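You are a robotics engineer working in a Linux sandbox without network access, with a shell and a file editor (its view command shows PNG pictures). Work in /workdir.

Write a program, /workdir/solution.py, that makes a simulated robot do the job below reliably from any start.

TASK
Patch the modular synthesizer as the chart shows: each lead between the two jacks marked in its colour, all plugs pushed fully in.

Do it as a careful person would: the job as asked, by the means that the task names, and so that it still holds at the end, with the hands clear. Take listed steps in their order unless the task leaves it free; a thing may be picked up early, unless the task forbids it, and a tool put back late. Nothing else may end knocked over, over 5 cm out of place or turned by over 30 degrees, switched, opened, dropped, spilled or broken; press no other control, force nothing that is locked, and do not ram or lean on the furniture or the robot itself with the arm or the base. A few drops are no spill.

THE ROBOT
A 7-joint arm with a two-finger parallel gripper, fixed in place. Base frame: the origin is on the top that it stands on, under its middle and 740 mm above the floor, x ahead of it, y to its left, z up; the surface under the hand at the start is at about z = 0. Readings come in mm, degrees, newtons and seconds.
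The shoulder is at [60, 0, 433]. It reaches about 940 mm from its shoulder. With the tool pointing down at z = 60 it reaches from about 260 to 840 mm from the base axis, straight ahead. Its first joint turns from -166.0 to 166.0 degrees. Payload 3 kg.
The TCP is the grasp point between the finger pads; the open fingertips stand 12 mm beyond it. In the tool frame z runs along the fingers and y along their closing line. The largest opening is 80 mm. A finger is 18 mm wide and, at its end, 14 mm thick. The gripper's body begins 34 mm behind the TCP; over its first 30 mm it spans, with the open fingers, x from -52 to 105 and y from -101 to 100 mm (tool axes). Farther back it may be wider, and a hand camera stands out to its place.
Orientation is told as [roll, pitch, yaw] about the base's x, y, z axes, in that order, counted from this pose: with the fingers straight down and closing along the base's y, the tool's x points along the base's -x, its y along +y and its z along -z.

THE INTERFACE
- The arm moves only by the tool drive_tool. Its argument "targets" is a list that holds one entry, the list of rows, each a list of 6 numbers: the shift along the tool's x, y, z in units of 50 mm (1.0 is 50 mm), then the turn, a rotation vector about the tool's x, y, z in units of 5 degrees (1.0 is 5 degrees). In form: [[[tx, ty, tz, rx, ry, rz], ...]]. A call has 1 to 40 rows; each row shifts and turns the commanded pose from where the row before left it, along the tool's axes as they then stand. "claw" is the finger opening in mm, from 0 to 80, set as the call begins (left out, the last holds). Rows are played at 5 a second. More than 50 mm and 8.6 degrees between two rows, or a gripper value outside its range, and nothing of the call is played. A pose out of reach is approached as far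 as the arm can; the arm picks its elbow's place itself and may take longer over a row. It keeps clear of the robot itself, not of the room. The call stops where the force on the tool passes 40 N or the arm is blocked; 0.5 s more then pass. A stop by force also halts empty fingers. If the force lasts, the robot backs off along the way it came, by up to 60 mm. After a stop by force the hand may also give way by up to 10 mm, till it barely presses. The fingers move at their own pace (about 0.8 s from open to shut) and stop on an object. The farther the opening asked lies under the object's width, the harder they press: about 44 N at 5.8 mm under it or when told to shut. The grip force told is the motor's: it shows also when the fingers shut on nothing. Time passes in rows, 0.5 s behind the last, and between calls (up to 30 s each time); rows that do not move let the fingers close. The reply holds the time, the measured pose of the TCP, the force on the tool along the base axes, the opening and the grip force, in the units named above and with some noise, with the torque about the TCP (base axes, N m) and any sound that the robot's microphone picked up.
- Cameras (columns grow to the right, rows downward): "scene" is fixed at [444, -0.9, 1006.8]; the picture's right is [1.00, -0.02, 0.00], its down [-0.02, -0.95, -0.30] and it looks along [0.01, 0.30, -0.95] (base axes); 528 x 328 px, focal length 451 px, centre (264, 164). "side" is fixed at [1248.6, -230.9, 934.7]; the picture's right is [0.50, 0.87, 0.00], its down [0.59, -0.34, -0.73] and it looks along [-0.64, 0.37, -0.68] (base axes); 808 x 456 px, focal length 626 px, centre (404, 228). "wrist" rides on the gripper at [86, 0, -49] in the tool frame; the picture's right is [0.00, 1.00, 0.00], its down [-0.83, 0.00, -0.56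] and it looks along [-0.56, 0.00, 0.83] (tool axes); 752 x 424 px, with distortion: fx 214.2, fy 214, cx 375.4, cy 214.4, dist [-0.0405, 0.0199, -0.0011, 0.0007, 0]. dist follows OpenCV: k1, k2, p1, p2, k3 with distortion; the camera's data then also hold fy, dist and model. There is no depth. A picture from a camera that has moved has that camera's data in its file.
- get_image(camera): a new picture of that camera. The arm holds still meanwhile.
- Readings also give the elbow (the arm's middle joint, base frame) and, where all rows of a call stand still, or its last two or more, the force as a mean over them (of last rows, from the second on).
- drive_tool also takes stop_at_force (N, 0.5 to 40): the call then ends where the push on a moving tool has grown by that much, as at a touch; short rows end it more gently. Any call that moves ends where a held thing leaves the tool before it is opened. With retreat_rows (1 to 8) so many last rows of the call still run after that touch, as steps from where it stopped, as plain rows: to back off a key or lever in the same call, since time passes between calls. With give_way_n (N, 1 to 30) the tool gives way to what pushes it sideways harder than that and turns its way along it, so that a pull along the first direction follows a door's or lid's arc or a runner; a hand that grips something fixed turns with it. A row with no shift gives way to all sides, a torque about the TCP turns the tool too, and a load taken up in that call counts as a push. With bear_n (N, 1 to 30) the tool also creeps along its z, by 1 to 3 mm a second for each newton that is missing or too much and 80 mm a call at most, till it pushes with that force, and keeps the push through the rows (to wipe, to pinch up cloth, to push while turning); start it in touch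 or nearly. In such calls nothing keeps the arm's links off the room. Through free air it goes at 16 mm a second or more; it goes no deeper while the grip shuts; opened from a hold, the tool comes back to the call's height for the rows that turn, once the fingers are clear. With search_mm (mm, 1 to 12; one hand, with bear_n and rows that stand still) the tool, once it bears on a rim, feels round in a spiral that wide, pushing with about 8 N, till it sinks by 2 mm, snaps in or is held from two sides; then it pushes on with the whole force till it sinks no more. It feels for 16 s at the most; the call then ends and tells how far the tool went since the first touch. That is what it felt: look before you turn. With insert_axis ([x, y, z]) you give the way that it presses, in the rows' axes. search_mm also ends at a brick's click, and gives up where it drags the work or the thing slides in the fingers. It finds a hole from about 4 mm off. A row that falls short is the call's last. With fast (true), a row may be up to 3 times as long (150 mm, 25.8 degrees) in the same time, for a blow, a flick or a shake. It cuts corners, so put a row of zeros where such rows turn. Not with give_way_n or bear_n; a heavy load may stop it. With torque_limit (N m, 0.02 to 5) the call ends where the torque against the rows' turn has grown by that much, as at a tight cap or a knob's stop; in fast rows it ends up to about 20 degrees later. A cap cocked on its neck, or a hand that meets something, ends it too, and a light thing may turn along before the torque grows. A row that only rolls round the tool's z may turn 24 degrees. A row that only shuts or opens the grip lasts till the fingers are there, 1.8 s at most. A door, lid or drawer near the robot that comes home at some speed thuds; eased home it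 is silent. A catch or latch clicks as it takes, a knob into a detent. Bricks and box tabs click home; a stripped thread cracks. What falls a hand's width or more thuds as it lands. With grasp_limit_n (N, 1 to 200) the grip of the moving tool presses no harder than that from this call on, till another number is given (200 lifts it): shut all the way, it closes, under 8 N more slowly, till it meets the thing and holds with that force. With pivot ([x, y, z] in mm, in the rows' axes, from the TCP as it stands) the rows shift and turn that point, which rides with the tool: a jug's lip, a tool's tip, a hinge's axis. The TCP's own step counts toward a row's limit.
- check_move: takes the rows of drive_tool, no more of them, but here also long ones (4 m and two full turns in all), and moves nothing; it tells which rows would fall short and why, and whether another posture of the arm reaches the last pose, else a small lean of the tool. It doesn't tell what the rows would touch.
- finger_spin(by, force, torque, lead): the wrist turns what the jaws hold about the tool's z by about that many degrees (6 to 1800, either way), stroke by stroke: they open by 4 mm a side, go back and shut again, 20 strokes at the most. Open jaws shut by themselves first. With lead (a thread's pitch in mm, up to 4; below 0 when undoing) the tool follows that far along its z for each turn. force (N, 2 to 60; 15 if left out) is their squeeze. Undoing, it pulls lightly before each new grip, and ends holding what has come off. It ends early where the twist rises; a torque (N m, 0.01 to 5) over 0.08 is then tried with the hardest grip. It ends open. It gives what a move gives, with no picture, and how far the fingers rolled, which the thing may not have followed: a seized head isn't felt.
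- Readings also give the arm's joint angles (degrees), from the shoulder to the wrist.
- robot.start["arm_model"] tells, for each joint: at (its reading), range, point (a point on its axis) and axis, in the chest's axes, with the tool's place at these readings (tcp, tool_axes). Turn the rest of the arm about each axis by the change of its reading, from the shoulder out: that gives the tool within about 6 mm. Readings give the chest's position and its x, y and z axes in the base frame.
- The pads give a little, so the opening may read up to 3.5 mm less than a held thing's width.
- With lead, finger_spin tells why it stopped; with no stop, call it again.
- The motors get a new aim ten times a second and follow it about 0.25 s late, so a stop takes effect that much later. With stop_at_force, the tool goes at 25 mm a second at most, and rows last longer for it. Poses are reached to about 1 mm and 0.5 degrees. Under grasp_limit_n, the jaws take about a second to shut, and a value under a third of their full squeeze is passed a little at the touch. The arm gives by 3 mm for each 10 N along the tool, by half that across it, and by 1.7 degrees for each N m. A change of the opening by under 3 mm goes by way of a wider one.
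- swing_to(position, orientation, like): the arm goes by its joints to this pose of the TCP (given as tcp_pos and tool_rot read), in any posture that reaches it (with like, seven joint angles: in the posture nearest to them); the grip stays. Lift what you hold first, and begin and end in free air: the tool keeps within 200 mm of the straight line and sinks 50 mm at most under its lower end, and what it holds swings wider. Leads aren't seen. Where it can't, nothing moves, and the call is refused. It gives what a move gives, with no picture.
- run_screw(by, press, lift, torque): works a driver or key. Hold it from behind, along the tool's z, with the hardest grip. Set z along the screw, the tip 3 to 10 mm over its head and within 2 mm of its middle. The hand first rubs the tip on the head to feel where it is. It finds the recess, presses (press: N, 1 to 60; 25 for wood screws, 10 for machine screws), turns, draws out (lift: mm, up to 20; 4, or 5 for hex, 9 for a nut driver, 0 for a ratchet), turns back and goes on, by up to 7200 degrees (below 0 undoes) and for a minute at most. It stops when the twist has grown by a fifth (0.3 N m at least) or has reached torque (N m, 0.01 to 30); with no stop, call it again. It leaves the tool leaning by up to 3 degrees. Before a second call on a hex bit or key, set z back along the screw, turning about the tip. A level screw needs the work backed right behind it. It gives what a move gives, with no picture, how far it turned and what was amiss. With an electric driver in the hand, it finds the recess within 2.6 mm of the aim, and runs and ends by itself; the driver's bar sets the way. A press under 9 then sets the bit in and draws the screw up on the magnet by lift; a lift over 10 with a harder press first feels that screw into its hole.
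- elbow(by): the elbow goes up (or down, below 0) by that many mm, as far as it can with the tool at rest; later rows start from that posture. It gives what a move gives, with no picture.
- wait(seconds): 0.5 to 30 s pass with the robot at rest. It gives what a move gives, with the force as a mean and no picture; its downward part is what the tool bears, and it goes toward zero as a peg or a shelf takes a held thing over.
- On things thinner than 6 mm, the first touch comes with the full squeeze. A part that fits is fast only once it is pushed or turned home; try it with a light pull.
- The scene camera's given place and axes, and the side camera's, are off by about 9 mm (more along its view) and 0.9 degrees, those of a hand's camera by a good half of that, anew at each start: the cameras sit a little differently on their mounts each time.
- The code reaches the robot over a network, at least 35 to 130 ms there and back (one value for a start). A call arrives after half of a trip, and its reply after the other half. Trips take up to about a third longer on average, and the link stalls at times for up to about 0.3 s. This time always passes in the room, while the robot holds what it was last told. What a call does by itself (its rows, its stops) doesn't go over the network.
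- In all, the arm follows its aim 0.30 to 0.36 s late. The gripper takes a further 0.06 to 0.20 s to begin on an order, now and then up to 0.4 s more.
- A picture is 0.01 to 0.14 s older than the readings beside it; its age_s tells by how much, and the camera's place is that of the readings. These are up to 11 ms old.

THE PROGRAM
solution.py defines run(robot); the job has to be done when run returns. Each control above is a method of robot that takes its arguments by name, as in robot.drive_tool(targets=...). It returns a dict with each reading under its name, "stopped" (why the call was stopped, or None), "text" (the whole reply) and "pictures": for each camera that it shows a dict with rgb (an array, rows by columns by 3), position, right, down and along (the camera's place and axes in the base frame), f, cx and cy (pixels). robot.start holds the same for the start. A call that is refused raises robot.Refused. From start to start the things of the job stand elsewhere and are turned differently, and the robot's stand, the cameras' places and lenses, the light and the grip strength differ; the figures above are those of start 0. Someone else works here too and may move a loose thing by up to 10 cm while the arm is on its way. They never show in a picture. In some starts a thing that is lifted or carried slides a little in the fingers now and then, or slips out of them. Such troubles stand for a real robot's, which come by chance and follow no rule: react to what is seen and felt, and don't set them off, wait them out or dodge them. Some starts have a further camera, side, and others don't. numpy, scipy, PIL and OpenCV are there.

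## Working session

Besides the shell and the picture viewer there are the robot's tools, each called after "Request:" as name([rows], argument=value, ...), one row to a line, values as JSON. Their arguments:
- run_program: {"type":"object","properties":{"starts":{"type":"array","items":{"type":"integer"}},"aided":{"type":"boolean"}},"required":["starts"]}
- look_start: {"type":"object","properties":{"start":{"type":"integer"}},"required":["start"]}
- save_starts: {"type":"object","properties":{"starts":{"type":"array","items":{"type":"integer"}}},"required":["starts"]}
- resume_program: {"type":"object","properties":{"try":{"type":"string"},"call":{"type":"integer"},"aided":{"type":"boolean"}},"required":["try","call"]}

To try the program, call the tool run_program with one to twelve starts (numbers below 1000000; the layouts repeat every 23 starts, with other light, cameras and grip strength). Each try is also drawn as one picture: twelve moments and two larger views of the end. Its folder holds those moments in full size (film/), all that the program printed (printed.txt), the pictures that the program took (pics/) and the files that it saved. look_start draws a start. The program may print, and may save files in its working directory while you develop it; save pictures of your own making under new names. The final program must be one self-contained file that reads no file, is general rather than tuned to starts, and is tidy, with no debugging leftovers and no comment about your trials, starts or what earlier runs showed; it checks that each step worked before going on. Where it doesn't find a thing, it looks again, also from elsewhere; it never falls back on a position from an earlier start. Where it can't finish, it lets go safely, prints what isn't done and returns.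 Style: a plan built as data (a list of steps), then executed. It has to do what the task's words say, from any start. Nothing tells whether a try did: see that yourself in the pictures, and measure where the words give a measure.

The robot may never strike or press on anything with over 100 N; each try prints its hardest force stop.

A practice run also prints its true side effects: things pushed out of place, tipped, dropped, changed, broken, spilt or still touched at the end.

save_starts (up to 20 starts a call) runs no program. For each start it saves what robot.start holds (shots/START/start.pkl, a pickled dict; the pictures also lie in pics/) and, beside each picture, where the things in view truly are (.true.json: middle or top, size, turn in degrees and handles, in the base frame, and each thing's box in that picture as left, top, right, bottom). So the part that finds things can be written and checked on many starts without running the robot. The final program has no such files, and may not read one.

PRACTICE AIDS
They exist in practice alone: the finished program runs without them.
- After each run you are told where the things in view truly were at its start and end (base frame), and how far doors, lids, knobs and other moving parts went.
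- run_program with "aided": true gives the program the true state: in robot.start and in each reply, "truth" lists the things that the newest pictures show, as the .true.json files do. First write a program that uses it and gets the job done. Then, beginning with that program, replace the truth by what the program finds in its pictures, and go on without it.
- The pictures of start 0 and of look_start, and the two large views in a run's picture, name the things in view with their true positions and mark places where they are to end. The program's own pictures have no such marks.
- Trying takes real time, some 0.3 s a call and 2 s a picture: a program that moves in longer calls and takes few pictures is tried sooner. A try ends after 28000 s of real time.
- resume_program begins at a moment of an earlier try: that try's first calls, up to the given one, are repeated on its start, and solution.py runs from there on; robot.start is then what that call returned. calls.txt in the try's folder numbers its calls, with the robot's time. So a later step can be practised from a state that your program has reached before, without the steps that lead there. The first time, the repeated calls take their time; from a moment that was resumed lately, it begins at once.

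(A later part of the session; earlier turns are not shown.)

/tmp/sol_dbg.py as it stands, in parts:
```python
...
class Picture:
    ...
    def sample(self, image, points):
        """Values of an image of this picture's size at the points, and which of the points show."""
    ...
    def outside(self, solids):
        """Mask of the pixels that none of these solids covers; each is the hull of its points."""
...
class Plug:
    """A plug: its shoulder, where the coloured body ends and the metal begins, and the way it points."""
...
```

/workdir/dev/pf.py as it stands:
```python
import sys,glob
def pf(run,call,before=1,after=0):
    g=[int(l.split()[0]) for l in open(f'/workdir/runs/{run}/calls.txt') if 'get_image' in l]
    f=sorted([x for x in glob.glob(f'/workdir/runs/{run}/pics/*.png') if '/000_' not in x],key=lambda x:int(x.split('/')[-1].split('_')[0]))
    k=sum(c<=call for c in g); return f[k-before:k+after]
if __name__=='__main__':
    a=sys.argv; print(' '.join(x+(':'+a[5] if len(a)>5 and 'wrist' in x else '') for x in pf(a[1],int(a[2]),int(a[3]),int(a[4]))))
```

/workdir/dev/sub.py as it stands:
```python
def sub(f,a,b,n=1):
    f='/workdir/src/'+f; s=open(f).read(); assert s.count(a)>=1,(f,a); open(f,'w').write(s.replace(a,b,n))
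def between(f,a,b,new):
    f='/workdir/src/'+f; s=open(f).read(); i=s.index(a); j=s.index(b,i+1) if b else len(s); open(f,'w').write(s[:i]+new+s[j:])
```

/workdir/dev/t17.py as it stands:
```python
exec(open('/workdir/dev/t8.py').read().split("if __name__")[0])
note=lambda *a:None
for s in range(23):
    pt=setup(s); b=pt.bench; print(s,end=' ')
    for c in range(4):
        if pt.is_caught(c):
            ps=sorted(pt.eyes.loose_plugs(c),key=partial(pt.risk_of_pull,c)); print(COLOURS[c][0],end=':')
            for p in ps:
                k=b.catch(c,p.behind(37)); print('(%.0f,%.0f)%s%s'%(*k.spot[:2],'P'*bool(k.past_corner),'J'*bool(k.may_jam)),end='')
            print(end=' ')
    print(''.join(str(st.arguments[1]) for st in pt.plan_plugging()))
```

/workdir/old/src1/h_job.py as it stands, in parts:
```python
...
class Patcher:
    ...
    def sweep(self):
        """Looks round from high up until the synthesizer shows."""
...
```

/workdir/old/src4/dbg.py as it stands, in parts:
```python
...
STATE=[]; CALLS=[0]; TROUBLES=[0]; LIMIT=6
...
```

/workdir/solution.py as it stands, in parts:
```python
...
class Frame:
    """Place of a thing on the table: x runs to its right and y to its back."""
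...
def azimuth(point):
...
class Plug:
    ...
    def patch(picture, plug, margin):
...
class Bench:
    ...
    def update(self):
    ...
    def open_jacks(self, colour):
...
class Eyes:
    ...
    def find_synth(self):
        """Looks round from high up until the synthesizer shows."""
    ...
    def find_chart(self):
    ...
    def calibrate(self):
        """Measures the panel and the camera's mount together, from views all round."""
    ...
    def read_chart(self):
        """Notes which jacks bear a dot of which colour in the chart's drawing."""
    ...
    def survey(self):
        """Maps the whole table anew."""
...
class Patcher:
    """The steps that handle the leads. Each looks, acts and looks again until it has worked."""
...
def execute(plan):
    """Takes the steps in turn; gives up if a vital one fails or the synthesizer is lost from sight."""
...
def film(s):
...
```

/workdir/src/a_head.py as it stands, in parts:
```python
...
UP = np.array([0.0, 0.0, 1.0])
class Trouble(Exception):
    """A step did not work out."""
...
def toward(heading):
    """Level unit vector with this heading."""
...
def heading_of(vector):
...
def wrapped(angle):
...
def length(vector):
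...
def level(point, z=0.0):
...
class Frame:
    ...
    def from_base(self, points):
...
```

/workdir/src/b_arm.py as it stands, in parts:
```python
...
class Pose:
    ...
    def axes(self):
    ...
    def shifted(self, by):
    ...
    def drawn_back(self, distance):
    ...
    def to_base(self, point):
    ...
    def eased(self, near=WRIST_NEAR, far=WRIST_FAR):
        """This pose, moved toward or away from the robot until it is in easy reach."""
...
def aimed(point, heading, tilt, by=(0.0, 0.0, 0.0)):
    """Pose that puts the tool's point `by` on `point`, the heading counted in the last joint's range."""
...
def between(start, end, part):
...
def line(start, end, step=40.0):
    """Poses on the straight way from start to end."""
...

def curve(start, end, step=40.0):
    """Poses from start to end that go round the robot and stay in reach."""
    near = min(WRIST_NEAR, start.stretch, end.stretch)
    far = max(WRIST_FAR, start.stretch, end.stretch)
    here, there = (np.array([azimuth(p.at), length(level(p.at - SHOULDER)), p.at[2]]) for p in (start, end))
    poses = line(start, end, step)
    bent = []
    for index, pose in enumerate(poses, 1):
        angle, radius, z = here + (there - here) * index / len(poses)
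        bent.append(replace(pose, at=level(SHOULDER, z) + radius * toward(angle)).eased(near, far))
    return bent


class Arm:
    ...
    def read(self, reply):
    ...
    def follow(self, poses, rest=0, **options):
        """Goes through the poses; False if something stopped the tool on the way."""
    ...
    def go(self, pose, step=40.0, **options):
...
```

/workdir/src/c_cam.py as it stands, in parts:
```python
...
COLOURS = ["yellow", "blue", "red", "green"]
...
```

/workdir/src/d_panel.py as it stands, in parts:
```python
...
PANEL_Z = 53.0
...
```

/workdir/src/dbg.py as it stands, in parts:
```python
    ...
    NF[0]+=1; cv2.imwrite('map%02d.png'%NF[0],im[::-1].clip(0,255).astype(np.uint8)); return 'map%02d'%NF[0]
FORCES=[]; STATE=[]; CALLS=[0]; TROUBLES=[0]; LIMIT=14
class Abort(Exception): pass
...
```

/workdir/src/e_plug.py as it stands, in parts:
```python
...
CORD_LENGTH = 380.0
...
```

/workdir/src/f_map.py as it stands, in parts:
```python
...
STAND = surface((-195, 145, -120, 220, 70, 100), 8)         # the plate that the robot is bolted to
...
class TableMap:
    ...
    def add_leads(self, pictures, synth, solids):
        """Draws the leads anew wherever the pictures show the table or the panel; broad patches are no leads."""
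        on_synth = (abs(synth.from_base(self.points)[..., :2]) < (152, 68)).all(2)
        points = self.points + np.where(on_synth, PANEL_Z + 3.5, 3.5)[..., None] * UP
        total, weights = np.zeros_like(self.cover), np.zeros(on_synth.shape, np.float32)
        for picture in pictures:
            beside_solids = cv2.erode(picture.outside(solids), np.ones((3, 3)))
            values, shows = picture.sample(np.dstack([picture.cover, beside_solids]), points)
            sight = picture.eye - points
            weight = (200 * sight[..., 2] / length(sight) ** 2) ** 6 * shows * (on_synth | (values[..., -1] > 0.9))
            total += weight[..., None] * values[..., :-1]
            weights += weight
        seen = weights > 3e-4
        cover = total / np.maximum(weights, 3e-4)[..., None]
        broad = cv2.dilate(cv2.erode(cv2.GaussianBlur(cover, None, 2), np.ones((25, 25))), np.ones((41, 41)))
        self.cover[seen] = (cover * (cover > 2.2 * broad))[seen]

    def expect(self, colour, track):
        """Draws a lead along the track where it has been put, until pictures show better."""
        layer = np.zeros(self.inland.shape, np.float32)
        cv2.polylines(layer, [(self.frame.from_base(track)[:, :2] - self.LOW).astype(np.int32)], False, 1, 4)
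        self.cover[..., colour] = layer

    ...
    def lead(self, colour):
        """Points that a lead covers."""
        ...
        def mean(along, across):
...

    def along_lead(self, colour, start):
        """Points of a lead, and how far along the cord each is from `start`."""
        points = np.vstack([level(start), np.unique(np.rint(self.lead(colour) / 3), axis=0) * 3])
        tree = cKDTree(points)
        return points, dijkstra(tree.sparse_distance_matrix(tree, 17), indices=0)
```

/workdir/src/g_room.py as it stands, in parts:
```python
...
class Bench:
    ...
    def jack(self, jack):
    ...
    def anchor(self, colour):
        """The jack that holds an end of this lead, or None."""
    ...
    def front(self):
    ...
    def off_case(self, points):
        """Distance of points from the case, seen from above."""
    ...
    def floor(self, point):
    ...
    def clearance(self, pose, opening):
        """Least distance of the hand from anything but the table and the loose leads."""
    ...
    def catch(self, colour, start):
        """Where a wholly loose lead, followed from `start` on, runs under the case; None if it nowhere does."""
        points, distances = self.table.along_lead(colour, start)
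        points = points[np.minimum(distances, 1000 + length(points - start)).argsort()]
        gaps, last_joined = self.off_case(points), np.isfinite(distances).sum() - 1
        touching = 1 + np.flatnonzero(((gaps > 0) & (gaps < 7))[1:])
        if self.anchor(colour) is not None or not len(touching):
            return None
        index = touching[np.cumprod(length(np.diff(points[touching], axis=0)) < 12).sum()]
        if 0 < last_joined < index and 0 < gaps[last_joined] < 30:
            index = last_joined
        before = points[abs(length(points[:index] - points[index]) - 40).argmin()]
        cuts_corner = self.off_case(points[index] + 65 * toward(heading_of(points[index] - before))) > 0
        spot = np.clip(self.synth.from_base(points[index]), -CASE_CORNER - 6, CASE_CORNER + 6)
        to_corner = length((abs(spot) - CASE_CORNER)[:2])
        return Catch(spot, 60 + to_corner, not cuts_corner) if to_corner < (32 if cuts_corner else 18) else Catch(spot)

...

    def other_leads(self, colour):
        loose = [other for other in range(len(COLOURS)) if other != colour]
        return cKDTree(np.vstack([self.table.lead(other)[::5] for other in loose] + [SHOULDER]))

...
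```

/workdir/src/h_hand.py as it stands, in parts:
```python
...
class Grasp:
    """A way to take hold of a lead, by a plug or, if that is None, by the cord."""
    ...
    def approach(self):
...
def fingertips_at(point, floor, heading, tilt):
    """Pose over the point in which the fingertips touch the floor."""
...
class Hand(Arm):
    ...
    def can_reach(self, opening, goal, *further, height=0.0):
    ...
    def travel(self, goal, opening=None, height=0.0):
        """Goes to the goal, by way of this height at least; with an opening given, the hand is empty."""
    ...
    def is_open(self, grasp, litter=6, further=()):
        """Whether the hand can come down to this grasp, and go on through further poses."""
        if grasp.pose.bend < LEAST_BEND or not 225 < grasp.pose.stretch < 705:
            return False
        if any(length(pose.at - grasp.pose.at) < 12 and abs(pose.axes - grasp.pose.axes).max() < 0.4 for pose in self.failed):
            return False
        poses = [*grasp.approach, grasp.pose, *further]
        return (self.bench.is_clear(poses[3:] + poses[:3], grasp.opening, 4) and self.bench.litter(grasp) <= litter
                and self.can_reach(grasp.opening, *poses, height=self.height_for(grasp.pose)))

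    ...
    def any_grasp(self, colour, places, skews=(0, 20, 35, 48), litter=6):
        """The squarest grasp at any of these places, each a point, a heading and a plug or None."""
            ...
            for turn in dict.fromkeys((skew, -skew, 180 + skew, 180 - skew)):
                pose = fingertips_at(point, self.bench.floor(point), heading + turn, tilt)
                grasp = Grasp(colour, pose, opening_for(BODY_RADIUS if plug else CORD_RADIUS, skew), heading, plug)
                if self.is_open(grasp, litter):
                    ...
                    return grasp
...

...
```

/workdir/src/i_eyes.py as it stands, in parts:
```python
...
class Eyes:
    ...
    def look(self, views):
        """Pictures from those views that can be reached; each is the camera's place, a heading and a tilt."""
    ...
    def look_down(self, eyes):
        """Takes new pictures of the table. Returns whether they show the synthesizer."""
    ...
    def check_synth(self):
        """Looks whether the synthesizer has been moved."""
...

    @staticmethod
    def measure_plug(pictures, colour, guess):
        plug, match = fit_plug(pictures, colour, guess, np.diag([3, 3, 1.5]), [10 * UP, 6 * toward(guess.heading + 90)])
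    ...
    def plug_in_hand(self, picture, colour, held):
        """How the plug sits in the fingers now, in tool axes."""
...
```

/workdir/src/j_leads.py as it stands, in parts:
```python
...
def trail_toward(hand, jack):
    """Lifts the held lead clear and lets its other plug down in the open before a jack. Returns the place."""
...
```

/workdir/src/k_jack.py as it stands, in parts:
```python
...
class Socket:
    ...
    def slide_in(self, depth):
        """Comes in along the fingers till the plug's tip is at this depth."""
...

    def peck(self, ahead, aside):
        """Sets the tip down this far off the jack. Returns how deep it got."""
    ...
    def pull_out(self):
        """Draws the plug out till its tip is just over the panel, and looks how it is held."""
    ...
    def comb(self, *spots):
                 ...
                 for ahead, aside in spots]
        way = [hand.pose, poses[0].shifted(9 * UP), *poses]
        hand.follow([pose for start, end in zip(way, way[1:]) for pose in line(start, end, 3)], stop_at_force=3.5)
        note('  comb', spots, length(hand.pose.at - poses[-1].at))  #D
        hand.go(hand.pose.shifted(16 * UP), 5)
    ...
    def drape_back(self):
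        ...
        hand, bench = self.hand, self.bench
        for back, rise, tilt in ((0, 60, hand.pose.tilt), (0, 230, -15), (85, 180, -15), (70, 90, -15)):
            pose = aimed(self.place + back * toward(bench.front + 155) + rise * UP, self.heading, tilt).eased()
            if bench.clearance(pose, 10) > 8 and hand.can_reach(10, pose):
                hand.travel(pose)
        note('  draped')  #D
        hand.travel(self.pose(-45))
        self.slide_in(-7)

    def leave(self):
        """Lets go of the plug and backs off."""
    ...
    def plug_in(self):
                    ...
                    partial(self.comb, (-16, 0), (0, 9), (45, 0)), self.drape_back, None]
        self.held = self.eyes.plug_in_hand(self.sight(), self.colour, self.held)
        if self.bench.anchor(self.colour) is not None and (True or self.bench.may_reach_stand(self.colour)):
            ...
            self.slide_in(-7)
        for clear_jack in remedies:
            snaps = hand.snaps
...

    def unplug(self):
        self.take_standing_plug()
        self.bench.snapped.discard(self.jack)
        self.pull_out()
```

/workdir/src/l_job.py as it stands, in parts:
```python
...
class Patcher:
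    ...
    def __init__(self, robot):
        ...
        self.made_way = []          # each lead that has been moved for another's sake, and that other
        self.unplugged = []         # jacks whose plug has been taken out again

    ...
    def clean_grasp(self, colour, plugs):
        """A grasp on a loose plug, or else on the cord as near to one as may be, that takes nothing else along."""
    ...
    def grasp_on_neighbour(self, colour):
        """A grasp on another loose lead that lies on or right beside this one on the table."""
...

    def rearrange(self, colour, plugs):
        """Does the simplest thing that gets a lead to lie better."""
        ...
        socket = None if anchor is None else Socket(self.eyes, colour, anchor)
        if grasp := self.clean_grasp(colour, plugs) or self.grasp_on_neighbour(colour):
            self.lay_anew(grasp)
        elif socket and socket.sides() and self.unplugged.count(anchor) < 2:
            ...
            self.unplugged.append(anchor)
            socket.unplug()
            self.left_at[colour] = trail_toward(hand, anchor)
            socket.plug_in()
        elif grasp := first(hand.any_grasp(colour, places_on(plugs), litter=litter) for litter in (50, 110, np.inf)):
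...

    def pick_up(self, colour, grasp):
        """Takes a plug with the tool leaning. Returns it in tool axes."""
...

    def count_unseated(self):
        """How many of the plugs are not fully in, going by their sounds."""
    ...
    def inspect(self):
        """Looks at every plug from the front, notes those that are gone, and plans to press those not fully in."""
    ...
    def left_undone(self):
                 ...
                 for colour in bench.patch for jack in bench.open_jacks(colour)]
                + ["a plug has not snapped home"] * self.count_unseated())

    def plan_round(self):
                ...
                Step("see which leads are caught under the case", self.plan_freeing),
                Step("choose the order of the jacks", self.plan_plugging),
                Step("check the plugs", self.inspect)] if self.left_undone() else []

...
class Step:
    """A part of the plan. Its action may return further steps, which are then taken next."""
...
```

View /workdir/v/a.png

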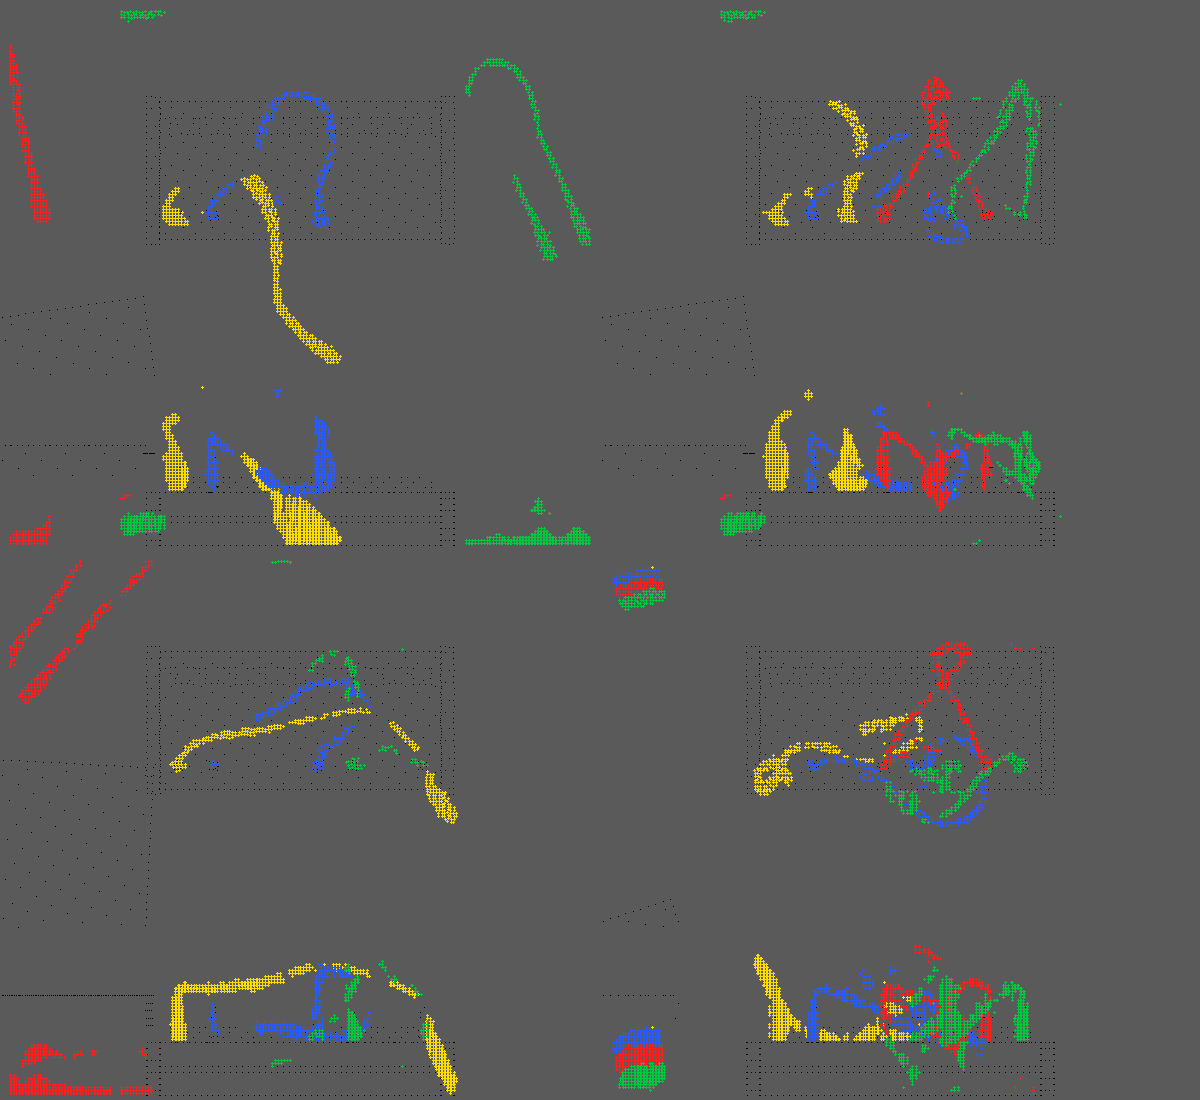

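```bash
cd /workdir; python3 - <<'E'
exec(open('dev/sub.py').read())
# tray filter
between('f_map.py','        total, weights = np.zeros_like','    def expect(','''        total, weights = np.zeros(on_synth.shape + (len(COLOURS) + 1,), np.float32), np.zeros(on_synth.shape, np.float32)
        for picture in pictures:
            beside_solids = cv2.erode(picture.outside(solids), np.ones((3, 3)))
            values, shows = picture.sample(np.dstack([picture.cover, picture.saturation, beside_solids]), points)
            sight = picture.eye - points
            weight = (200 * sight[..., 2] / length(sight) ** 2) ** 6 * shows * (on_synth | (values[..., -1] > 0.9))
            total += weight[..., None] * values[..., :-1]
            weights += weight
        seen = weights > 3e-4
        cover, saturation = np.dsplit(total / np.maximum(weights, 3e-4)[..., None], [-1])
        broad = cv2.dilate(cv2.erode(cv2.GaussianBlur(cover, None, 2), np.ones((25, 25))), np.ones((41, 41)))
        tinted = cv2.dilate(cv2.erode(saturation[..., 0] * ~on_synth, np.ones((41, 41))), np.ones((61, 61))) > 0.25
        self.cover[seen] = (cover * (cover > 2.2 * broad) * ~tinted[..., None])[seen]

''')
between('f_map.py','    def along_lead(',None,'''
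def along_lead(points, start, hop):
    """The points of a lead, thinned out, and how far along the cord each is from `start`."""
    points = np.vstack([start, np.unique(np.rint(points / 3), axis=0) * 3])
    tree = cKDTree(points)
    return points, dijkstra(tree.sparse_distance_matrix(tree, hop), indices=0)


''')
sub('g_room.py','self.table.along_lead(colour, start)','along_lead(self.table.lead(colour), level(start), 17)')
sub('g_room.py','''    def other_leads(self''','''    def places_aloft(self, cords, colour):
        """Places toward the loose end of a half plugged lead, as traced in space, with no other cord close by."""
        points, distances = along_lead(cords[colour], self.jack(self.anchor(colour)) + 20 * UP, 22)
        last = np.nan_to_num(distances, posinf=0).argmax()
        distances = np.where(np.isfinite(distances), distances, distances[last] + 60 + length(points - points[last]))
        others = np.vstack(cords[:colour] + cords[colour + 1:])
        places = []
        for index in sorted(np.unique(points // 12, axis=0, return_index=True)[1], key=lambda index: -distances[index]):
            near = length(points - points[index]) < 13
            point = points[near].mean(0)
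            heading = heading_of(distances[near] @ (points[near] - point))
            room = length((others - point)[others[:, 2] > point[2] - 12, :2]).min(initial=np.inf)
            if distances[index] > 150 and near.sum() > 12 and room > 13:
                places.append((point, heading, Plug(point, toward(heading))))
        return places

    def other_leads(self''')
sub('i_eyes.py','''    @staticmethod
    def measure_plug''','''    def trace_cords(self):
        """For each colour, the points in space on and round the case at which most views show that colour."""
        bench = self.bench
        self.look_down(bench.synth.to_base([(-130, -160, 320), (-130, 20, 340), (20, -20, 360), (180, 20, 330),
                                            (170, -160, 320), (20, -200, 300)]))
        voxels = bench.synth.to_base(np.moveaxis(np.mgrid[-300:301:3, -230:130:3, 2:170:3], 0, -1))
        votes = np.zeros(voxels.shape[:3] + (len(COLOURS),), np.int8)
        for picture in self.pictures:
            cover, shows = picture.sample(cv2.dilate(picture.cover, np.ones((2, 2))), voxels)
            votes += np.where(cover > 0.3, 1, -1) * shows[..., None]
        in_open = (bench.off_case(voxels) + (voxels[..., 2] > PANEL_Z) > 0) & (bench.chart.from_base(voxels)[..., 1] < -100)
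        return [voxels[in_open & (votes[..., colour] >= 3)] for colour in range(len(COLOURS))]

    @staticmethod
    def measure_plug''')
sub('h_hand.py','''        poses = [*grasp.approach, grasp.pose, *further]
''','''        poses = [*grasp.approach, grasp.pose.shifted(5 * UP * bool(self.bench.floor(grasp.pose.at))), *further]
''')
sub('h_hand.py','pose = fingertips_at(point, self.bench.floor(point), heading + turn, tilt)','pose = fingertips_at(point, max(self.bench.floor(point), point[2] - 12), heading + turn, tilt)')
sub('l_job.py','''        if grasp := self.clean_grasp(colour, plugs) or self.grasp_on_neighbour(colour):
''','''        if grasp := self.clean_grasp(colour, plugs) or self.grasp_on_neighbour(colour) or self.grasp_aloft(colour):
''')
sub('l_job.py','''    def rearrange(self''','''    def grasp_aloft(self, colour):
        """A grasp on a half plugged lead whose loose end lies on the case or hangs from it."""
        if self.bench.anchor(colour) is None:
            return None
        cords = self.eyes.trace_cords()
        note('  ALOFT', draw3(self.bench, cords, [p[0] for p in self.bench.places_aloft(cords, colour)]))  #D
        return self.hand.any_grasp(colour, self.bench.places_aloft(cords, colour), litter=np.inf)

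    def rearrange(self''')
# drape only as a remedy, with a new approach after it
between('k_jack.py','        for back, rise, tilt in ((0, 60','    def leave(','''        for back, rise, tilt in ((0, 60, hand.pose.tilt), (0, 230, -15), (85, 180, -15), (70, 90, -15)):
            pose = aimed(self.place - back * toward(bench.front) + rise * UP, self.heading, tilt).eased()
            if bench.clearance(pose, 10) > 8 and hand.can_reach(10, pose):
                hand.travel(pose)
        note('  draped')  #D
        self.bring_plug()

''')
between('k_jack.py','        self.held = self.eyes.plug_in_hand(self.sight()','        for clear_jack in','        self.bring_plug()\n')
sub('k_jack.py','''    def peck(self''','''    def bring_plug(self):
        self.held = self.eyes.plug_in_hand(self.sight(), self.colour, self.held)
        self.slide_in(-7)

    def peck(self''')
sub('k_jack.py','''        self.bench.snapped.discard(self.jack)
        self.pull_out()
''','''        self.bench.snapped.discard(self.jack)
        self.pull_out()
        return self.hand.opening < 9.7 and self.hand.go(self.hand.pose.shifted(220 * UP).eased(), 5, stop_at_force=2.5)
''')
sub('k_jack.py','''    def unplug(self):
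''','''    def unplug(self):
        """Takes the plug out and up; False if another cord comes along."""
''')
sub('l_job.py','''            socket.unplug()
            self.left_at[colour] = trail_toward(hand, anchor)
''','''            if socket.unplug():
                self.left_at[colour] = trail_toward(hand, anchor)
''')
# sweep and push back
open('src/j_leads.py','a').write('''def sweep(hand, points, force, beyond=(0, 0, 0)):
    """Draws the shut fingers through the points and then on `beyond` them, unless they meet this force."""
    for rise, tilt, heading in product((0, 20, 42), (0, 20, 35), range(0, 360, 15)):
        start = aimed(points[0] + rise * UP, heading, tilt)
        poses = [start.shifted(point - points[0]) for point in points]
        if hand.is_open(Grasp(0, start, 0, heading), np.inf, poses):
            hand.travel(Grasp(0, start, 0, heading).approach[0], 0, 150)
            hand.follow(through([hand.pose, *poses, poses[-1].shifted(beyond)], 5), stop_at_force=force)
            note('  SWEEP', rise, tilt, heading, length(hand.pose.at - poses[-1].at - beyond), hand.force)  #D
            hand.go(hand.pose.drawn_back(90).eased(), 5, stop_at_force=force)
            return
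    raise Trouble("the fingers have no room there")


''')
sub('l_job.py','''    def pick_up(self''','''    def push_back(self, home):
        """If the case has been dragged far along with a cord, pushes it back by its front."""
        bench = self.bench
        ends = np.array([(x, -83, 26) for x in (-120, 120)])
        for limit in (25, 18, 18):
            shifts = (home.to_base(ends) - bench.synth.to_base(ends)) @ bench.synth.axes[1]
            if shifts.max() < limit:
                return
            spot = np.average(ends, 0, np.maximum(shifts, 0))
            sweep(self.hand, bench.synth.to_base([spot - (0, 20, 0), spot - (0, 8, 0)]), 25, (shifts.max() + 6) * bench.synth.axes[1])
            self.eyes.check_synth()

    def pick_up(self''')
sub('l_job.py','''    def count_unseated(self''','''    def clear_stand(self):
        """Sweeps cords that have come to lie against the robot's stand round to the back of the panel."""
        bench, stand = self.bench, cKDTree(STAND)
        roots = sorted(map(bench.jack, bench.plugged), key=lambda root: stand.query(root)[0])
        if not roots or stand.query(roots[0])[0] > CORD_LENGTH / 2:
            return
        for radius in (45, 70, 35, 60, None):
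            cords = self.eyes.trace_cords()
            note('  STAND', [stand.query(cord)[0].min(initial=999).round() for cord in cords], draw3(bench, cords))  #D
            self.touches_stand = (stand.query(np.vstack(cords))[0] < 9).sum() > 3
            if not self.touches_stand:
                return
            if radius:
                turn = wrapped(heading_of(STAND[stand.query(roots[0])[1]] - roots[0]) - bench.front)
                headings = bench.front + np.sign(turn) * np.linspace(min(abs(turn) - 50, 0), 215, 16)
                sweep(self.hand, roots[0] + 23 * UP + radius * toward(headings), 4)
        raise Trouble("a cord keeps falling against it")

    def count_unseated(self''')
sub('l_job.py','''        self.unplugged = [] ''','''        self.touches_stand = False  # whether a cord lies against the robot's stand
        self.unplugged = [] ''')
sub('l_job.py','''["a plug has not snapped home"] * self.count_unseated())''','''["a plug has not snapped home"] * self.count_unseated()
                + ["a cord lies against the robot's stand"] * int(self.touches_stand))''')
sub('l_job.py','''                Step("choose the order''','''                Step("put the synthesizer back", self.push_back, (self.bench.synth,)),
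                Step("choose the order''')
sub('l_job.py','''                Step("check the plugs"''','''                Step("clear the robot's stand", self.clear_stand),
                Step("check the plugs"''')
sub('b_arm.py','''def curve(start''','''def through(poses, step):
    """Poses on the straight ways from each of these to the next."""
    return [pose for start, end in zip(poses, poses[1:]) for pose in line(start, end, step)]


def curve(start''')
between('k_jack.py','        way = [hand.pose, poses[0]',"        note('  comb'","        hand.follow(through([hand.pose, poses[0].shifted(9 * UP), *poses], 3), stop_at_force=3.5)\n")
sub('dbg.py','FORCES=[]','''def draw3(b,pts,marks=()):
    im=np.full((380+170,600,3),90,np.uint8); C=[(0,220,255),(255,90,40),(30,30,255),(60,200,0),(0,0,0),(255,255,255)]
    for c,p in [(4,b.cloud[::5])]+list(enumerate(pts))+[(5,np.reshape(marks,(-1,3)))]:
        for x,y,z in b.synth.from_base(p).astype(int):
            if abs(x)<299 and -229<y<149: cv2.circle(im,(x+300,150-y),int(c!=4),C[c],-1); cv2.circle(im,(x+300,545-z),int(c!=4),C[c],-1)
    NF[0]+=1; cv2.imwrite('air%02d.png'%NF[0],im); return 'air%02d'%NF[0]
FORCES=[]''')
E
cat dev/build.sh; cat dev/exp2.py; dev/build.sh; tail -3 runs/028_start64/calls.txt; tail -3 runs/028_start72/calls.txt; python3 dev/t17.py
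```

```text
#!/bin/bash
cd /workdir
if [ "$1" = final ]; then cat src/[a-z]_*.py | grep -v '#D$' > solution.py; else cat src/[a-z]_*.py src/dbg.py > solution.py; fi
python3 -m py_compile solution.py && wc -l solution.py

def _run(robot):
    pt=Patcher(robot); STATE.append(pt); eyes,bench,hand=pt.eyes,pt.bench,pt.hand
    eyes.find_synth(); eyes.find_chart(); eyes.calibrate(); eyes.read_chart(); eyes.survey(); s0=bench.synth
    execute(pt.plan_freeing()); s=bench.synth
    note('TOTAL',np.array([s.x-s0.x,s.y-s0.y,s.yaw-s0.yaw]))
2106 solution.py
513 910.5 s get_image
514 911.9 s check_move
515 916.3 s drive_tool
517 896.4 s get_image
518 897.9 s check_move
519 902.2 s drive_tool
0 g:(160,-65)PJ(136,-72)PJ 02573614
1 g:(47,-74)(102,-73) 57021436
2 y:(-29,-72)(-89,-72) 02145736
3 g:(159,25)(148,-76)PJ 57021436
4 y:(-159,37)(-159,-5) 02573614
5 y:(-98,-74)(-159,-61)PJ g:(150,-77)P(160,-68)P 57021436
6 b:(112,-72)(157,-37) 36145702
7 g:(61,-73)(103,-72) 57021436
8 y:(-101,-71)(-149,-76)PJ b:(157,31)(158,-14) g:(156,77)P(160,65)PJ 02365714
9 b:(157,23)(159,-40) g:(160,-67)P(148,-76)PJ 57021436
10 r:(-153,-76)P(-160,-59)P 36014257
11 g:(102,-72)(146,-76)PJ 36570214
12 y:(-160,-60)P(-160,-60)P g:(143,-77)P(157,-73)PJ 57023614
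13 y:(-90,-72)(-149,-77)PJ 01423657
14 01425736
15 y:(-133,-74)(-158,-29) 02361457
16 y:(-153,-77)P(-159,-66)P 01425736
17 y:(-20,-77)(2,-77) g:(65,-72)(127,-73)P 57014236
18 y:(-99,-72)(-144,-77)PJ 01425736
19 y:(-109,-73)(-154,-75)PJ r:(-160,-7)(-159,-28) g:(153,-76)P(156,-76)PJ 02365714
20 y:(-160,-53)P(-151,-77)PJ g:(155,-76)P(160,-58)PJ 01234567
21 y:(-61,-73)(-106,-73) g:(158,67)P(158,76)P 02145736
22 y:(-159,-67)P(-148,-76)PJ 02145736
```

```bash
cd /workdir; cat > dev/exp3.py <<'E'

def _run(robot):
    pt=Patcher(robot); STATE.append(pt); eyes,bench,hand=pt.eyes,pt.bench,pt.hand
    eyes.find_synth(); eyes.find_chart(); eyes.calibrate(); eyes.read_chart(); bench.plugged=set(range(8)); hand.snaps=8; eyes.survey()
    execute([Step('stand',pt.clear_stand)]); film(hand)
    s=bench.synth; c=s.to_base((0,22,0)); execute([Step('push',pt.push_back,(Frame(c[0],c[1],s.yaw+9),))])
    execute([Step('inspect',pt.inspect),Step('home',hand.go_home)])
E
dev/build.sh; cat dev/exp3.py >> solution.py
```

```text
2106 solution.py
```

Request:
resume_program(try="028_start64", call=515)

```text
start 64: the program ran to its end; ended at 1046 s after 85 calls; force stops 0; side effects: patch yellow lead is still touched; picture: runs/030_start64/film.png
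truly, at the start (base frame, mm): yellow patch lead middle [171.0, -187.0, 2.0]; yellow plug middle [67.0, -135.0, 5.0], turned 73.0 degrees; yellow plug middle [55.0, -173.0, 5.0], turned 73.0 degrees; blue patch lead middle [154.0, -597.0, 2.0]; blue plug middle [39.0, -566.0, 5.0], turned 91.0 degrees; blue plug middle [40.0, -606.0, 5.0], turned 91.0 degrees; red patch lead middle [357.0, -1.0, 2.0]; red plug middle [240.0, 7.0, 5.0], turned 96.0 degrees; red plug middle [244.0, -32.0, 5.0], turned 96.0 degrees; green patch lead middle [247.0, -515.0, 2.0]; green plug middle [131.0, -527.0, 5.0], turned 106.0 degrees; green plug middle [142.0, -566.0, 5.0], turned 106.0 degrees; modular synthesizer middle [221.0, -304.0, 34.0], turned -89.0 degrees; patch chart middle [510.0, -326.0, 133.0], turned -91.0 degrees
truly, at the end (base frame, mm): yellow patch lead middle [164.0, -172.0, 94.0]; yellow plug middle [170.0, -192.0, 63.0], turned -141.0 degrees; yellow plug middle [184.0, -260.0, 63.0], turned 54.0 degrees; blue patch lead middle [256.0, -272.0, 85.0]; blue plug middle [177.0, -226.0, 63.0], turned 115.0 degrees; blue plug middle [198.0, -329.0, 63.0], turned 150.0 degrees; red patch lead middle [235.0, -371.0, 93.0]; red plug middle [191.0, -295.0, 63.0], turned 104.0 degrees; red plug middle [212.0, -397.0, 63.0], turned 2.0 degrees; green patch lead middle [282.0, -391.0, 100.0]; green plug middle [220.0, -432.0, 63.0], turned -101.0 degrees; green plug middle [205.0, -363.0, 63.0], turned 95.0 degrees
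```

```bash
cd /workdir; grep -v 'gap/\|local' runs/030_start64/log.txt | cut -c1-150; python3 dev/mont.py v/a.png 3 1 runs/030_start64/air*.png $(python3 dev/pf.py 030_start64 9999 1 0)
```

```text
calibrate [ 219.3 -305.9  -85.2] [  3.    9.1 -11.4   0.9   0.4  -0.1  -0.2   0.2  -0.4] 0.91
patch {0: [0, 2], 1: [1, 4], 2: [3, 6], 3: [5, 7]}
== stand
  STAND [np.float64(8.0), np.float64(102.0), np.float64(168.0), np.float64(240.0)] air01
== push
  SWEEP 0 0 0 16.36677100533743 [-0.5  0.   0.4]
  synth moved [21.3  4.1  7.1] 0.67
== inspect
INSPECT {0: [0.2, 0.6, 1.5, 1.3], 1: [1.8, 1.4, 1.5, 1.4], 2: [-0.1, 0.2, 1.1, 0.8], 3: [0.1, -0.1, 0.6, 0.5], 4: [1.9, 0.9, 1.2, 1.2], 5: [1.0, 1.0, 
== home
END [0, 1, 2, 3, 4, 5, 6, 7] t=1046 call=85 cpu 10
```

View /workdir/v/a.png

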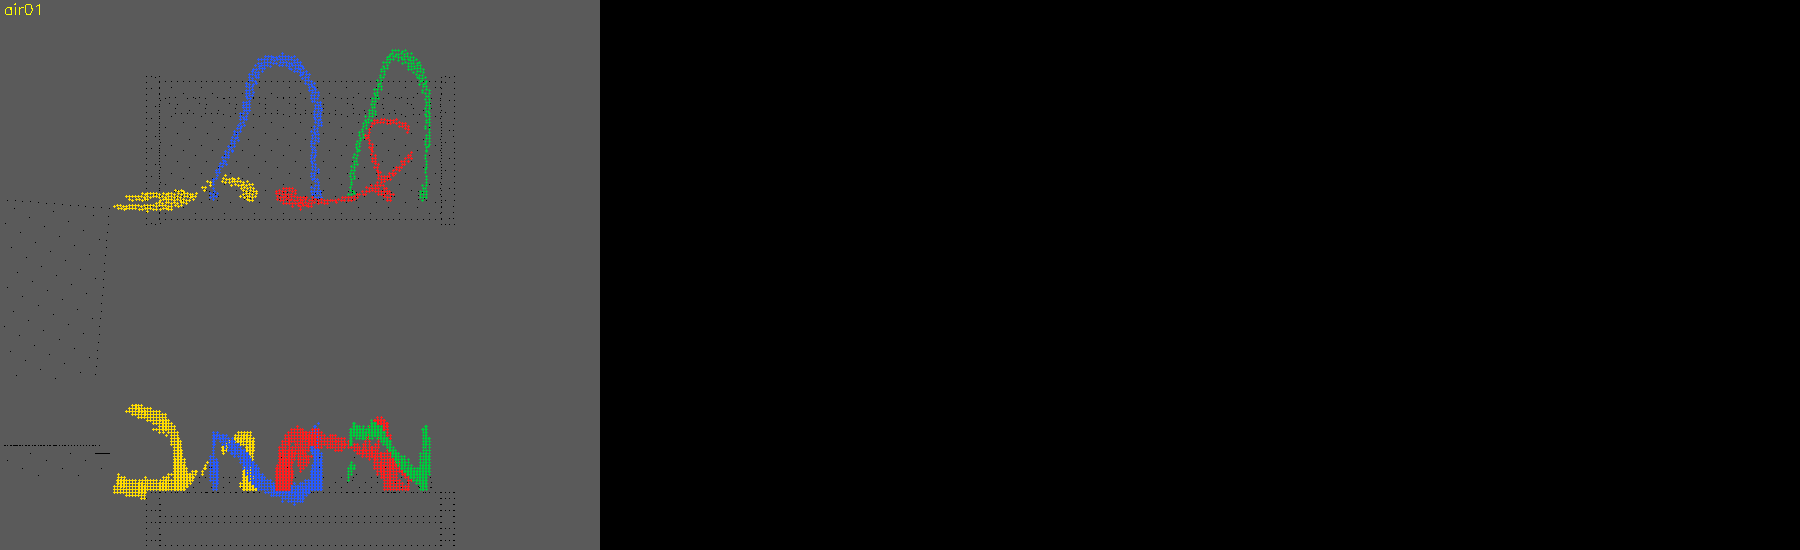

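```bash
cd /workdir; python3 - <<'E'
exec(open('dev/sub.py').read())
between('i_eyes.py','    def trace_cords(self','        votes = np.zeros','''    def trace_cords(self, middle):
        """For each colour, the points in the space round this place at which most views show that colour."""
        bench = self.bench
        eyes = level(middle, 330) + 70 * toward(azimuth(middle)) + 140 * toward(np.arange(0, 360, 60))
        pictures = self.look([(eye, azimuth(middle) + 180, 45) for eye in eyes])
        voxels = level(middle) + np.moveaxis(np.mgrid[-240:241:3, -190:171:3, 2:170:3], 0, -1) @ bench.synth.axes
''')
sub('i_eyes.py','''        for picture in self.pictures:
            cover, shows = picture.sample(cv2.dilate''','''        for picture in pictures:
            cover, shows = picture.sample(cv2.dilate''')
sub('l_job.py','''        cords = self.eyes.trace_cords()
        note('  ALOFT\'''','''        cords = self.eyes.trace_cords(self.bench.synth.to_base((0, -40, 0)))
        note('  ALOFT\'''')
sub('l_job.py','self.eyes.trace_cords()','self.eyes.trace_cords(roots[0])')
E
sed -i '/push/d' dev/exp3.py; dev/build.sh; cat dev/exp3.py >> solution.py
```

```text
2106 solution.py
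```

Request:
resume_program(try="028_start64", call=515)

```text
start 64: the program ran to its end; ended at 1064 s after 109 calls; force stops 0; side effects: none; picture: runs/031_start64/film.png
truly, at the start (base frame, mm): yellow patch lead middle [171.0, -187.0, 2.0]; yellow plug middle [67.0, -135.0, 5.0], turned 73.0 degrees; yellow plug middle [55.0, -173.0, 5.0], turned 73.0 degrees; blue patch lead middle [154.0, -597.0, 2.0]; blue plug middle [39.0, -566.0, 5.0], turned 91.0 degrees; blue plug middle [40.0, -606.0, 5.0], turned 91.0 degrees; red patch lead middle [357.0, -1.0, 2.0]; red plug middle [240.0, 7.0, 5.0], turned 96.0 degrees; red plug middle [244.0, -32.0, 5.0], turned 96.0 degrees; green patch lead middle [247.0, -515.0, 2.0]; green plug middle [131.0, -527.0, 5.0], turned 106.0 degrees; green plug middle [142.0, -566.0, 5.0], turned 106.0 degrees; modular synthesizer middle [221.0, -304.0, 34.0], turned -89.0 degrees; patch chart middle [510.0, -326.0, 133.0], turned -91.0 degrees
truly, at the end (base frame, mm): yellow patch lead middle [189.0, -186.0, 86.0]; yellow plug middle [163.0, -188.0, 63.0], turned -149.0 degrees; yellow plug middle [169.0, -257.0, 63.0], turned 47.0 degrees; blue patch lead middle [238.0, -279.0, 86.0]; blue plug middle [166.0, -223.0, 63.0], turned 107.0 degrees; blue plug middle [174.0, -327.0, 63.0], turned 143.0 degrees; red patch lead middle [206.0, -374.0, 93.0]; red plug middle [172.0, -292.0, 63.0], turned 96.0 degrees; red plug middle [180.0, -397.0, 63.0], turned -6.0 degrees; green patch lead middle [250.0, -399.0, 100.0]; green plug middle [183.0, -432.0, 63.0], turned -109.0 degrees; green plug middle [177.0, -362.0, 63.0], turned 88.0 degrees
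```

```bash
cd /workdir; grep -v 'gap/\|local' runs/031_start64/log.txt | sed 's/np.float64//g' | cut -c1-150; python3 dev/mont.py v/a.png 3 0.8 runs/031_start64/air*.png
```

```text
calibrate [ 219.3 -305.9  -85.3] [  3.1   9.3 -11.2   0.9   0.4  -0.   -0.3   0.4  -0.4] 0.91
patch {0: [0, 2], 1: [1, 4], 2: [3, 6], 3: [5, 7]}
== stand
  STAND [(4.0), (100.0), (168.0), (240.0)] air01
  SWEEP 20 35 105 4.472700754383088 [-0.2  1.3  0.1]
  STAND [(35.0), (100.0), (168.0), (240.0)] air02
== inspect
INSPECT {0: [1.2, 0.6, 1.1, 1.0], 1: [2.3, 1.5, 1.6, 1.4], 2: [0.0, 0.1, 1.0, 1.1], 3: [0.2, -0.2, 0.2, 0.4], 4: [1.6, 0.5, 1.1, 0.9], 5: [1.4, 1.1, 0
== home
END [0, 1, 2, 3, 4, 5, 6, 7] t=1063 call=109 cpu 10
```

View /workdir/v/a.png

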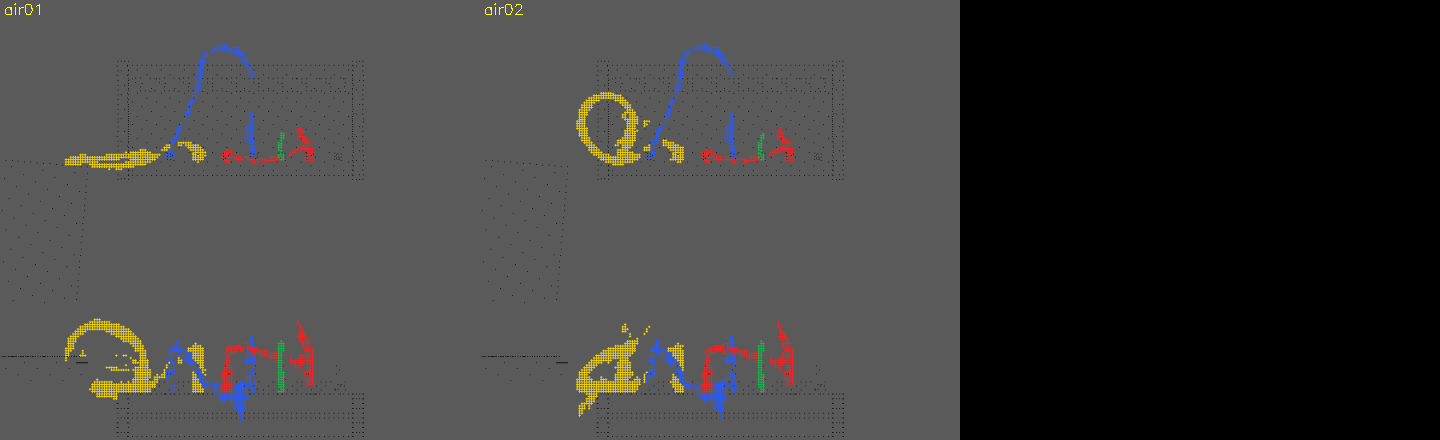

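```bash
cd /workdir; python3 - <<'E'
exec(open('dev/sub.py').read())
between('l_job.py','    def clear_stand(self','    def count_unseated','''    def clear_stand(self):
        """Sweeps cords that have come to lie against the robot's stand round to the back of the panel."""
        bench, stand = self.bench, cKDTree(STAND)
        root = min((bench.jack(jack) for jacks in bench.patch.values() for jack in jacks), key=stand.query)
        distance, nearest = stand.query(root)
        if distance > CORD_LENGTH / 2:
            return
        turns = np.sign(wrapped(heading_of(STAND[nearest] - root) - bench.front)) * np.linspace(0, 215, 16)
        for radius in (None, 45, 70, 35, 60):
            if radius:
                sweep(self.hand, root + 23 * UP + radius * toward(bench.front + turns), 4)
            cords = np.vstack(self.eyes.trace_cords(root))
            self.touches_stand = sum(stand.query(cords[length((cords - root)[:, :2]) > 12])[0] < 11) > 3
            note('  STAND', stand.query(cords)[0].min(initial=999).round(), self.touches_stand, draw3(bench, [cords]))  #D
            if not self.touches_stand:
                return
        raise Trouble("a cord keeps falling against it")

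''')
E
cat > dev/exp4.py <<'E'

def _run(robot):
    global LIMIT; LIMIT=4
    pt=Patcher(robot); STATE.append(pt); eyes,bench,hand=pt.eyes,pt.bench,pt.hand
    eyes.find_synth(); eyes.find_chart(); eyes.calibrate(); eyes.read_chart(); eyes.survey(); pt.inspect()
    if bench.synth.y<0: bench.plugged.discard(4)
    hand.snaps=len(bench.plugged); bench.update()
    execute([Step('plug',pt.plug,(c,bench.open_jacks(c)[0])) for c in bench.patch if len(bench.open_jacks(c))==1]+[Step('home',hand.go_home)])
E
dev/build.sh; cat dev/exp4.py >> solution.py
```

```text
2106 solution.py
```

Request:
resume_program(try="028_start63", call=398)

```text
start 63: the program ran to its end; ended at 929 s after 152 calls; force stops 0; side effects: none; picture: runs/032_start63/film.png
truly, at the start (base frame, mm): yellow patch lead middle [249.0, 179.0, 12.0]; yellow plug middle [154.0, 112.0, 5.0], turned 156.0 degrees; yellow plug middle [189.0, 95.0, 5.0], turned 156.0 degrees; blue patch lead middle [545.0, 223.0, 2.0]; blue plug middle [507.0, 112.0, 5.0], turned 171.0 degrees; blue plug middle [546.0, 106.0, 5.0], turned 171.0 degrees; red patch lead middle [72.0, 393.0, 2.0]; red plug middle [-14.0, 314.0, 5.0], turned 143.0 degrees; red plug middle [17.0, 289.0, 5.0], turned 143.0 degrees; green patch lead middle [407.0, 233.0, 2.0]; green plug middle [381.0, 119.0, 5.0], turned 178.0 degrees; green plug middle [422.0, 117.0, 5.0], turned 177.0 degrees; modular synthesizer middle [297.0, 299.0, 34.0], turned 15.0 degrees
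truly, at the end (base frame, mm): yellow patch lead middle [618.0, 112.0, 7.0]; yellow plug middle [504.0, 46.0, 5.0], turned -86.0 degrees; yellow plug middle [632.0, 151.0, 5.0], turned 84.0 degrees; blue patch lead middle [283.0, 273.0, 78.0]; blue plug middle [309.0, 230.0, 64.0], turned -15.0 degrees; blue plug middle [204.0, 225.0, 63.0], turned -134.0 degrees; red patch lead middle [72.0, 393.0, 2.0]; red plug middle [-14.0, 314.0, 5.0], turned 143.0 degrees; red plug middle [17.0, 289.0, 5.0], turned 143.0 degrees; green patch lead middle [363.0, 207.0, 93.0]; green plug middle [315.0, 121.0, 9.0], turned 127.0 degrees; green plug middle [414.0, 236.0, 63.0], turned -11.0 degrees
```

Request:
resume_program(try="029_start69", call=665)

```text
start 69: the program ran to its end; ended at 1655 s after 436 calls; force stops 1, the hardest at 40 N; side effects: none; picture: runs/033_start69/film.png
truly, at the start (base frame, mm): yellow patch lead middle [326.0, 193.0, 2.0]; yellow plug middle [298.0, 80.0, 5.0], turned 176.0 degrees; yellow plug middle [338.0, 77.0, 5.0], turned 176.0 degrees; blue patch lead middle [770.0, 220.0, 2.0]; blue plug middle [723.0, 112.0, 5.0], turned 167.0 degrees; blue plug middle [762.0, 103.0, 5.0], turned 167.0 degrees; red patch lead middle [149.0, 405.0, 2.0]; red plug middle [99.0, 298.0, 5.0], turned 165.0 degrees; red plug middle [138.0, 288.0, 5.0], turned 165.0 degrees; green patch lead middle [595.0, 198.0, 2.0]; green plug middle [580.0, 82.0, 5.0], turned -178.0 degrees; green plug middle [620.0, 83.0, 5.0], turned -178.0 degrees; modular synthesizer middle [441.0, 351.0, 34.0], turned -2.0 degrees; patch chart middle [375.0, 599.0, 133.0], turned -1.0 degrees
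truly, at the end (base frame, mm): yellow patch lead middle [313.0, 305.0, 86.0]; yellow plug middle [289.0, 314.0, 63.0], turned -169.0 degrees; yellow plug middle [355.0, 293.0, 63.0], turned -70.0 degrees; blue patch lead middle [347.0, 309.0, 87.0]; blue plug middle [422.0, 271.0, 65.0], turned 141.0 degrees; blue plug middle [322.0, 303.0, 63.0], turned -63.0 degrees; red patch lead middle [464.0, 320.0, 89.0]; red plug middle [389.0, 282.0, 63.0], turned 171.0 degrees; red plug middle [489.0, 249.0, 63.0], turned 50.0 degrees; green patch lead middle [479.0, 236.0, 89.0]; green plug middle [455.0, 260.0, 63.0], turned -137.0 degrees; green plug middle [522.0, 239.0, 63.0], turned -104.0 degrees; modular synthesizer middle [420.0, 320.0, 34.0], turned -18.0 degrees
```

Request:
resume_program(try="029_start64", call=1144)

```text
start 64: the program crashed; ended at 1885 s after 16 calls; force stops 0; side effects: none; picture: runs/034_start64/film.png
truly, at the start (base frame, mm): yellow patch lead middle [171.0, -187.0, 2.0]; yellow plug middle [67.0, -135.0, 5.0], turned 73.0 degrees; yellow plug middle [55.0, -173.0, 5.0], turned 73.0 degrees; blue patch lead middle [154.0, -597.0, 2.0]; blue plug middle [39.0, -566.0, 5.0], turned 91.0 degrees; blue plug middle [40.0, -606.0, 5.0], turned 91.0 degrees; red patch lead middle [357.0, -1.0, 2.0]; red plug middle [240.0, 7.0, 5.0], turned 96.0 degrees; red plug middle [244.0, -32.0, 5.0], turned 96.0 degrees; green patch lead middle [247.0, -515.0, 2.0]; green plug middle [131.0, -527.0, 5.0], turned 106.0 degrees; green plug middle [142.0, -566.0, 5.0], turned 106.0 degrees; modular synthesizer middle [221.0, -304.0, 34.0], turned -89.0 degrees; patch chart middle [510.0, -326.0, 133.0], turned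 -91.0 degrees
truly, at the end (base frame, mm): yellow patch lead middle [265.0, -220.0, 99.0]; yellow plug middle [209.0, -236.0, 63.0], turned -77.0 degrees; yellow plug middle [219.0, -166.0, 63.0], turned -23.0 degrees; blue patch lead middle [226.0, -293.0, 74.0]; blue plug middle [214.0, -201.0, 63.0], turned 122.0 degrees; blue plug middle [211.0, -320.0, 71.0], turned -43.0 degrees; red patch lead middle [257.0, -332.0, 84.0]; red plug middle [188.0, -374.0, 63.0], turned 129.0 degrees; red plug middle [204.0, -270.0, 63.0], turned 87.0 degrees; green patch lead middle [249.0, -401.0, 94.0]; green plug middle [183.0, -409.0, 63.0], turned -53.0 degrees; green plug middle [193.0, -339.0, 63.0], turned 80.0 degrees
Traceback (most recent call last):
  File "solution.py", line 2103, in run
    try: _run(Counting(robot))
         ~~~~^^^^^^^^^^^^^^^^^
  File "solution.py", line 2111, in _run
    eyes.find_synth(); eyes.find_chart(); eyes.calibrate(); eyes.read_chart(); eyes.survey(); pt.inspect()
    ~~~~~~~~~~~~~~~^^
  File "solution.py", line 1200, in find_synth
    raise Lost("the synthesizer is not to be seen")
<run_path>.Lost: the synthesizer is not to be seen

During handling of the above exception, another exception occurred:

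Traceback (most recent call last):
  File "solution.py", line 2106, in run
    s=STATE[0]; pickle.dump(dict(mount=s.eyes.mount,synth=(s.bench.synth.x,s.bench.synth.y,s.bench.synth.yaw)),open('state.pkl','wb')); note('END',sorted(s.bench.plugged),clock(s),'cpu %.0f'%time.process_time())
                                                           ^^^^^^^^^^^^^^^
AttributeError: 'NoneType' object has no attribute 'x'
```

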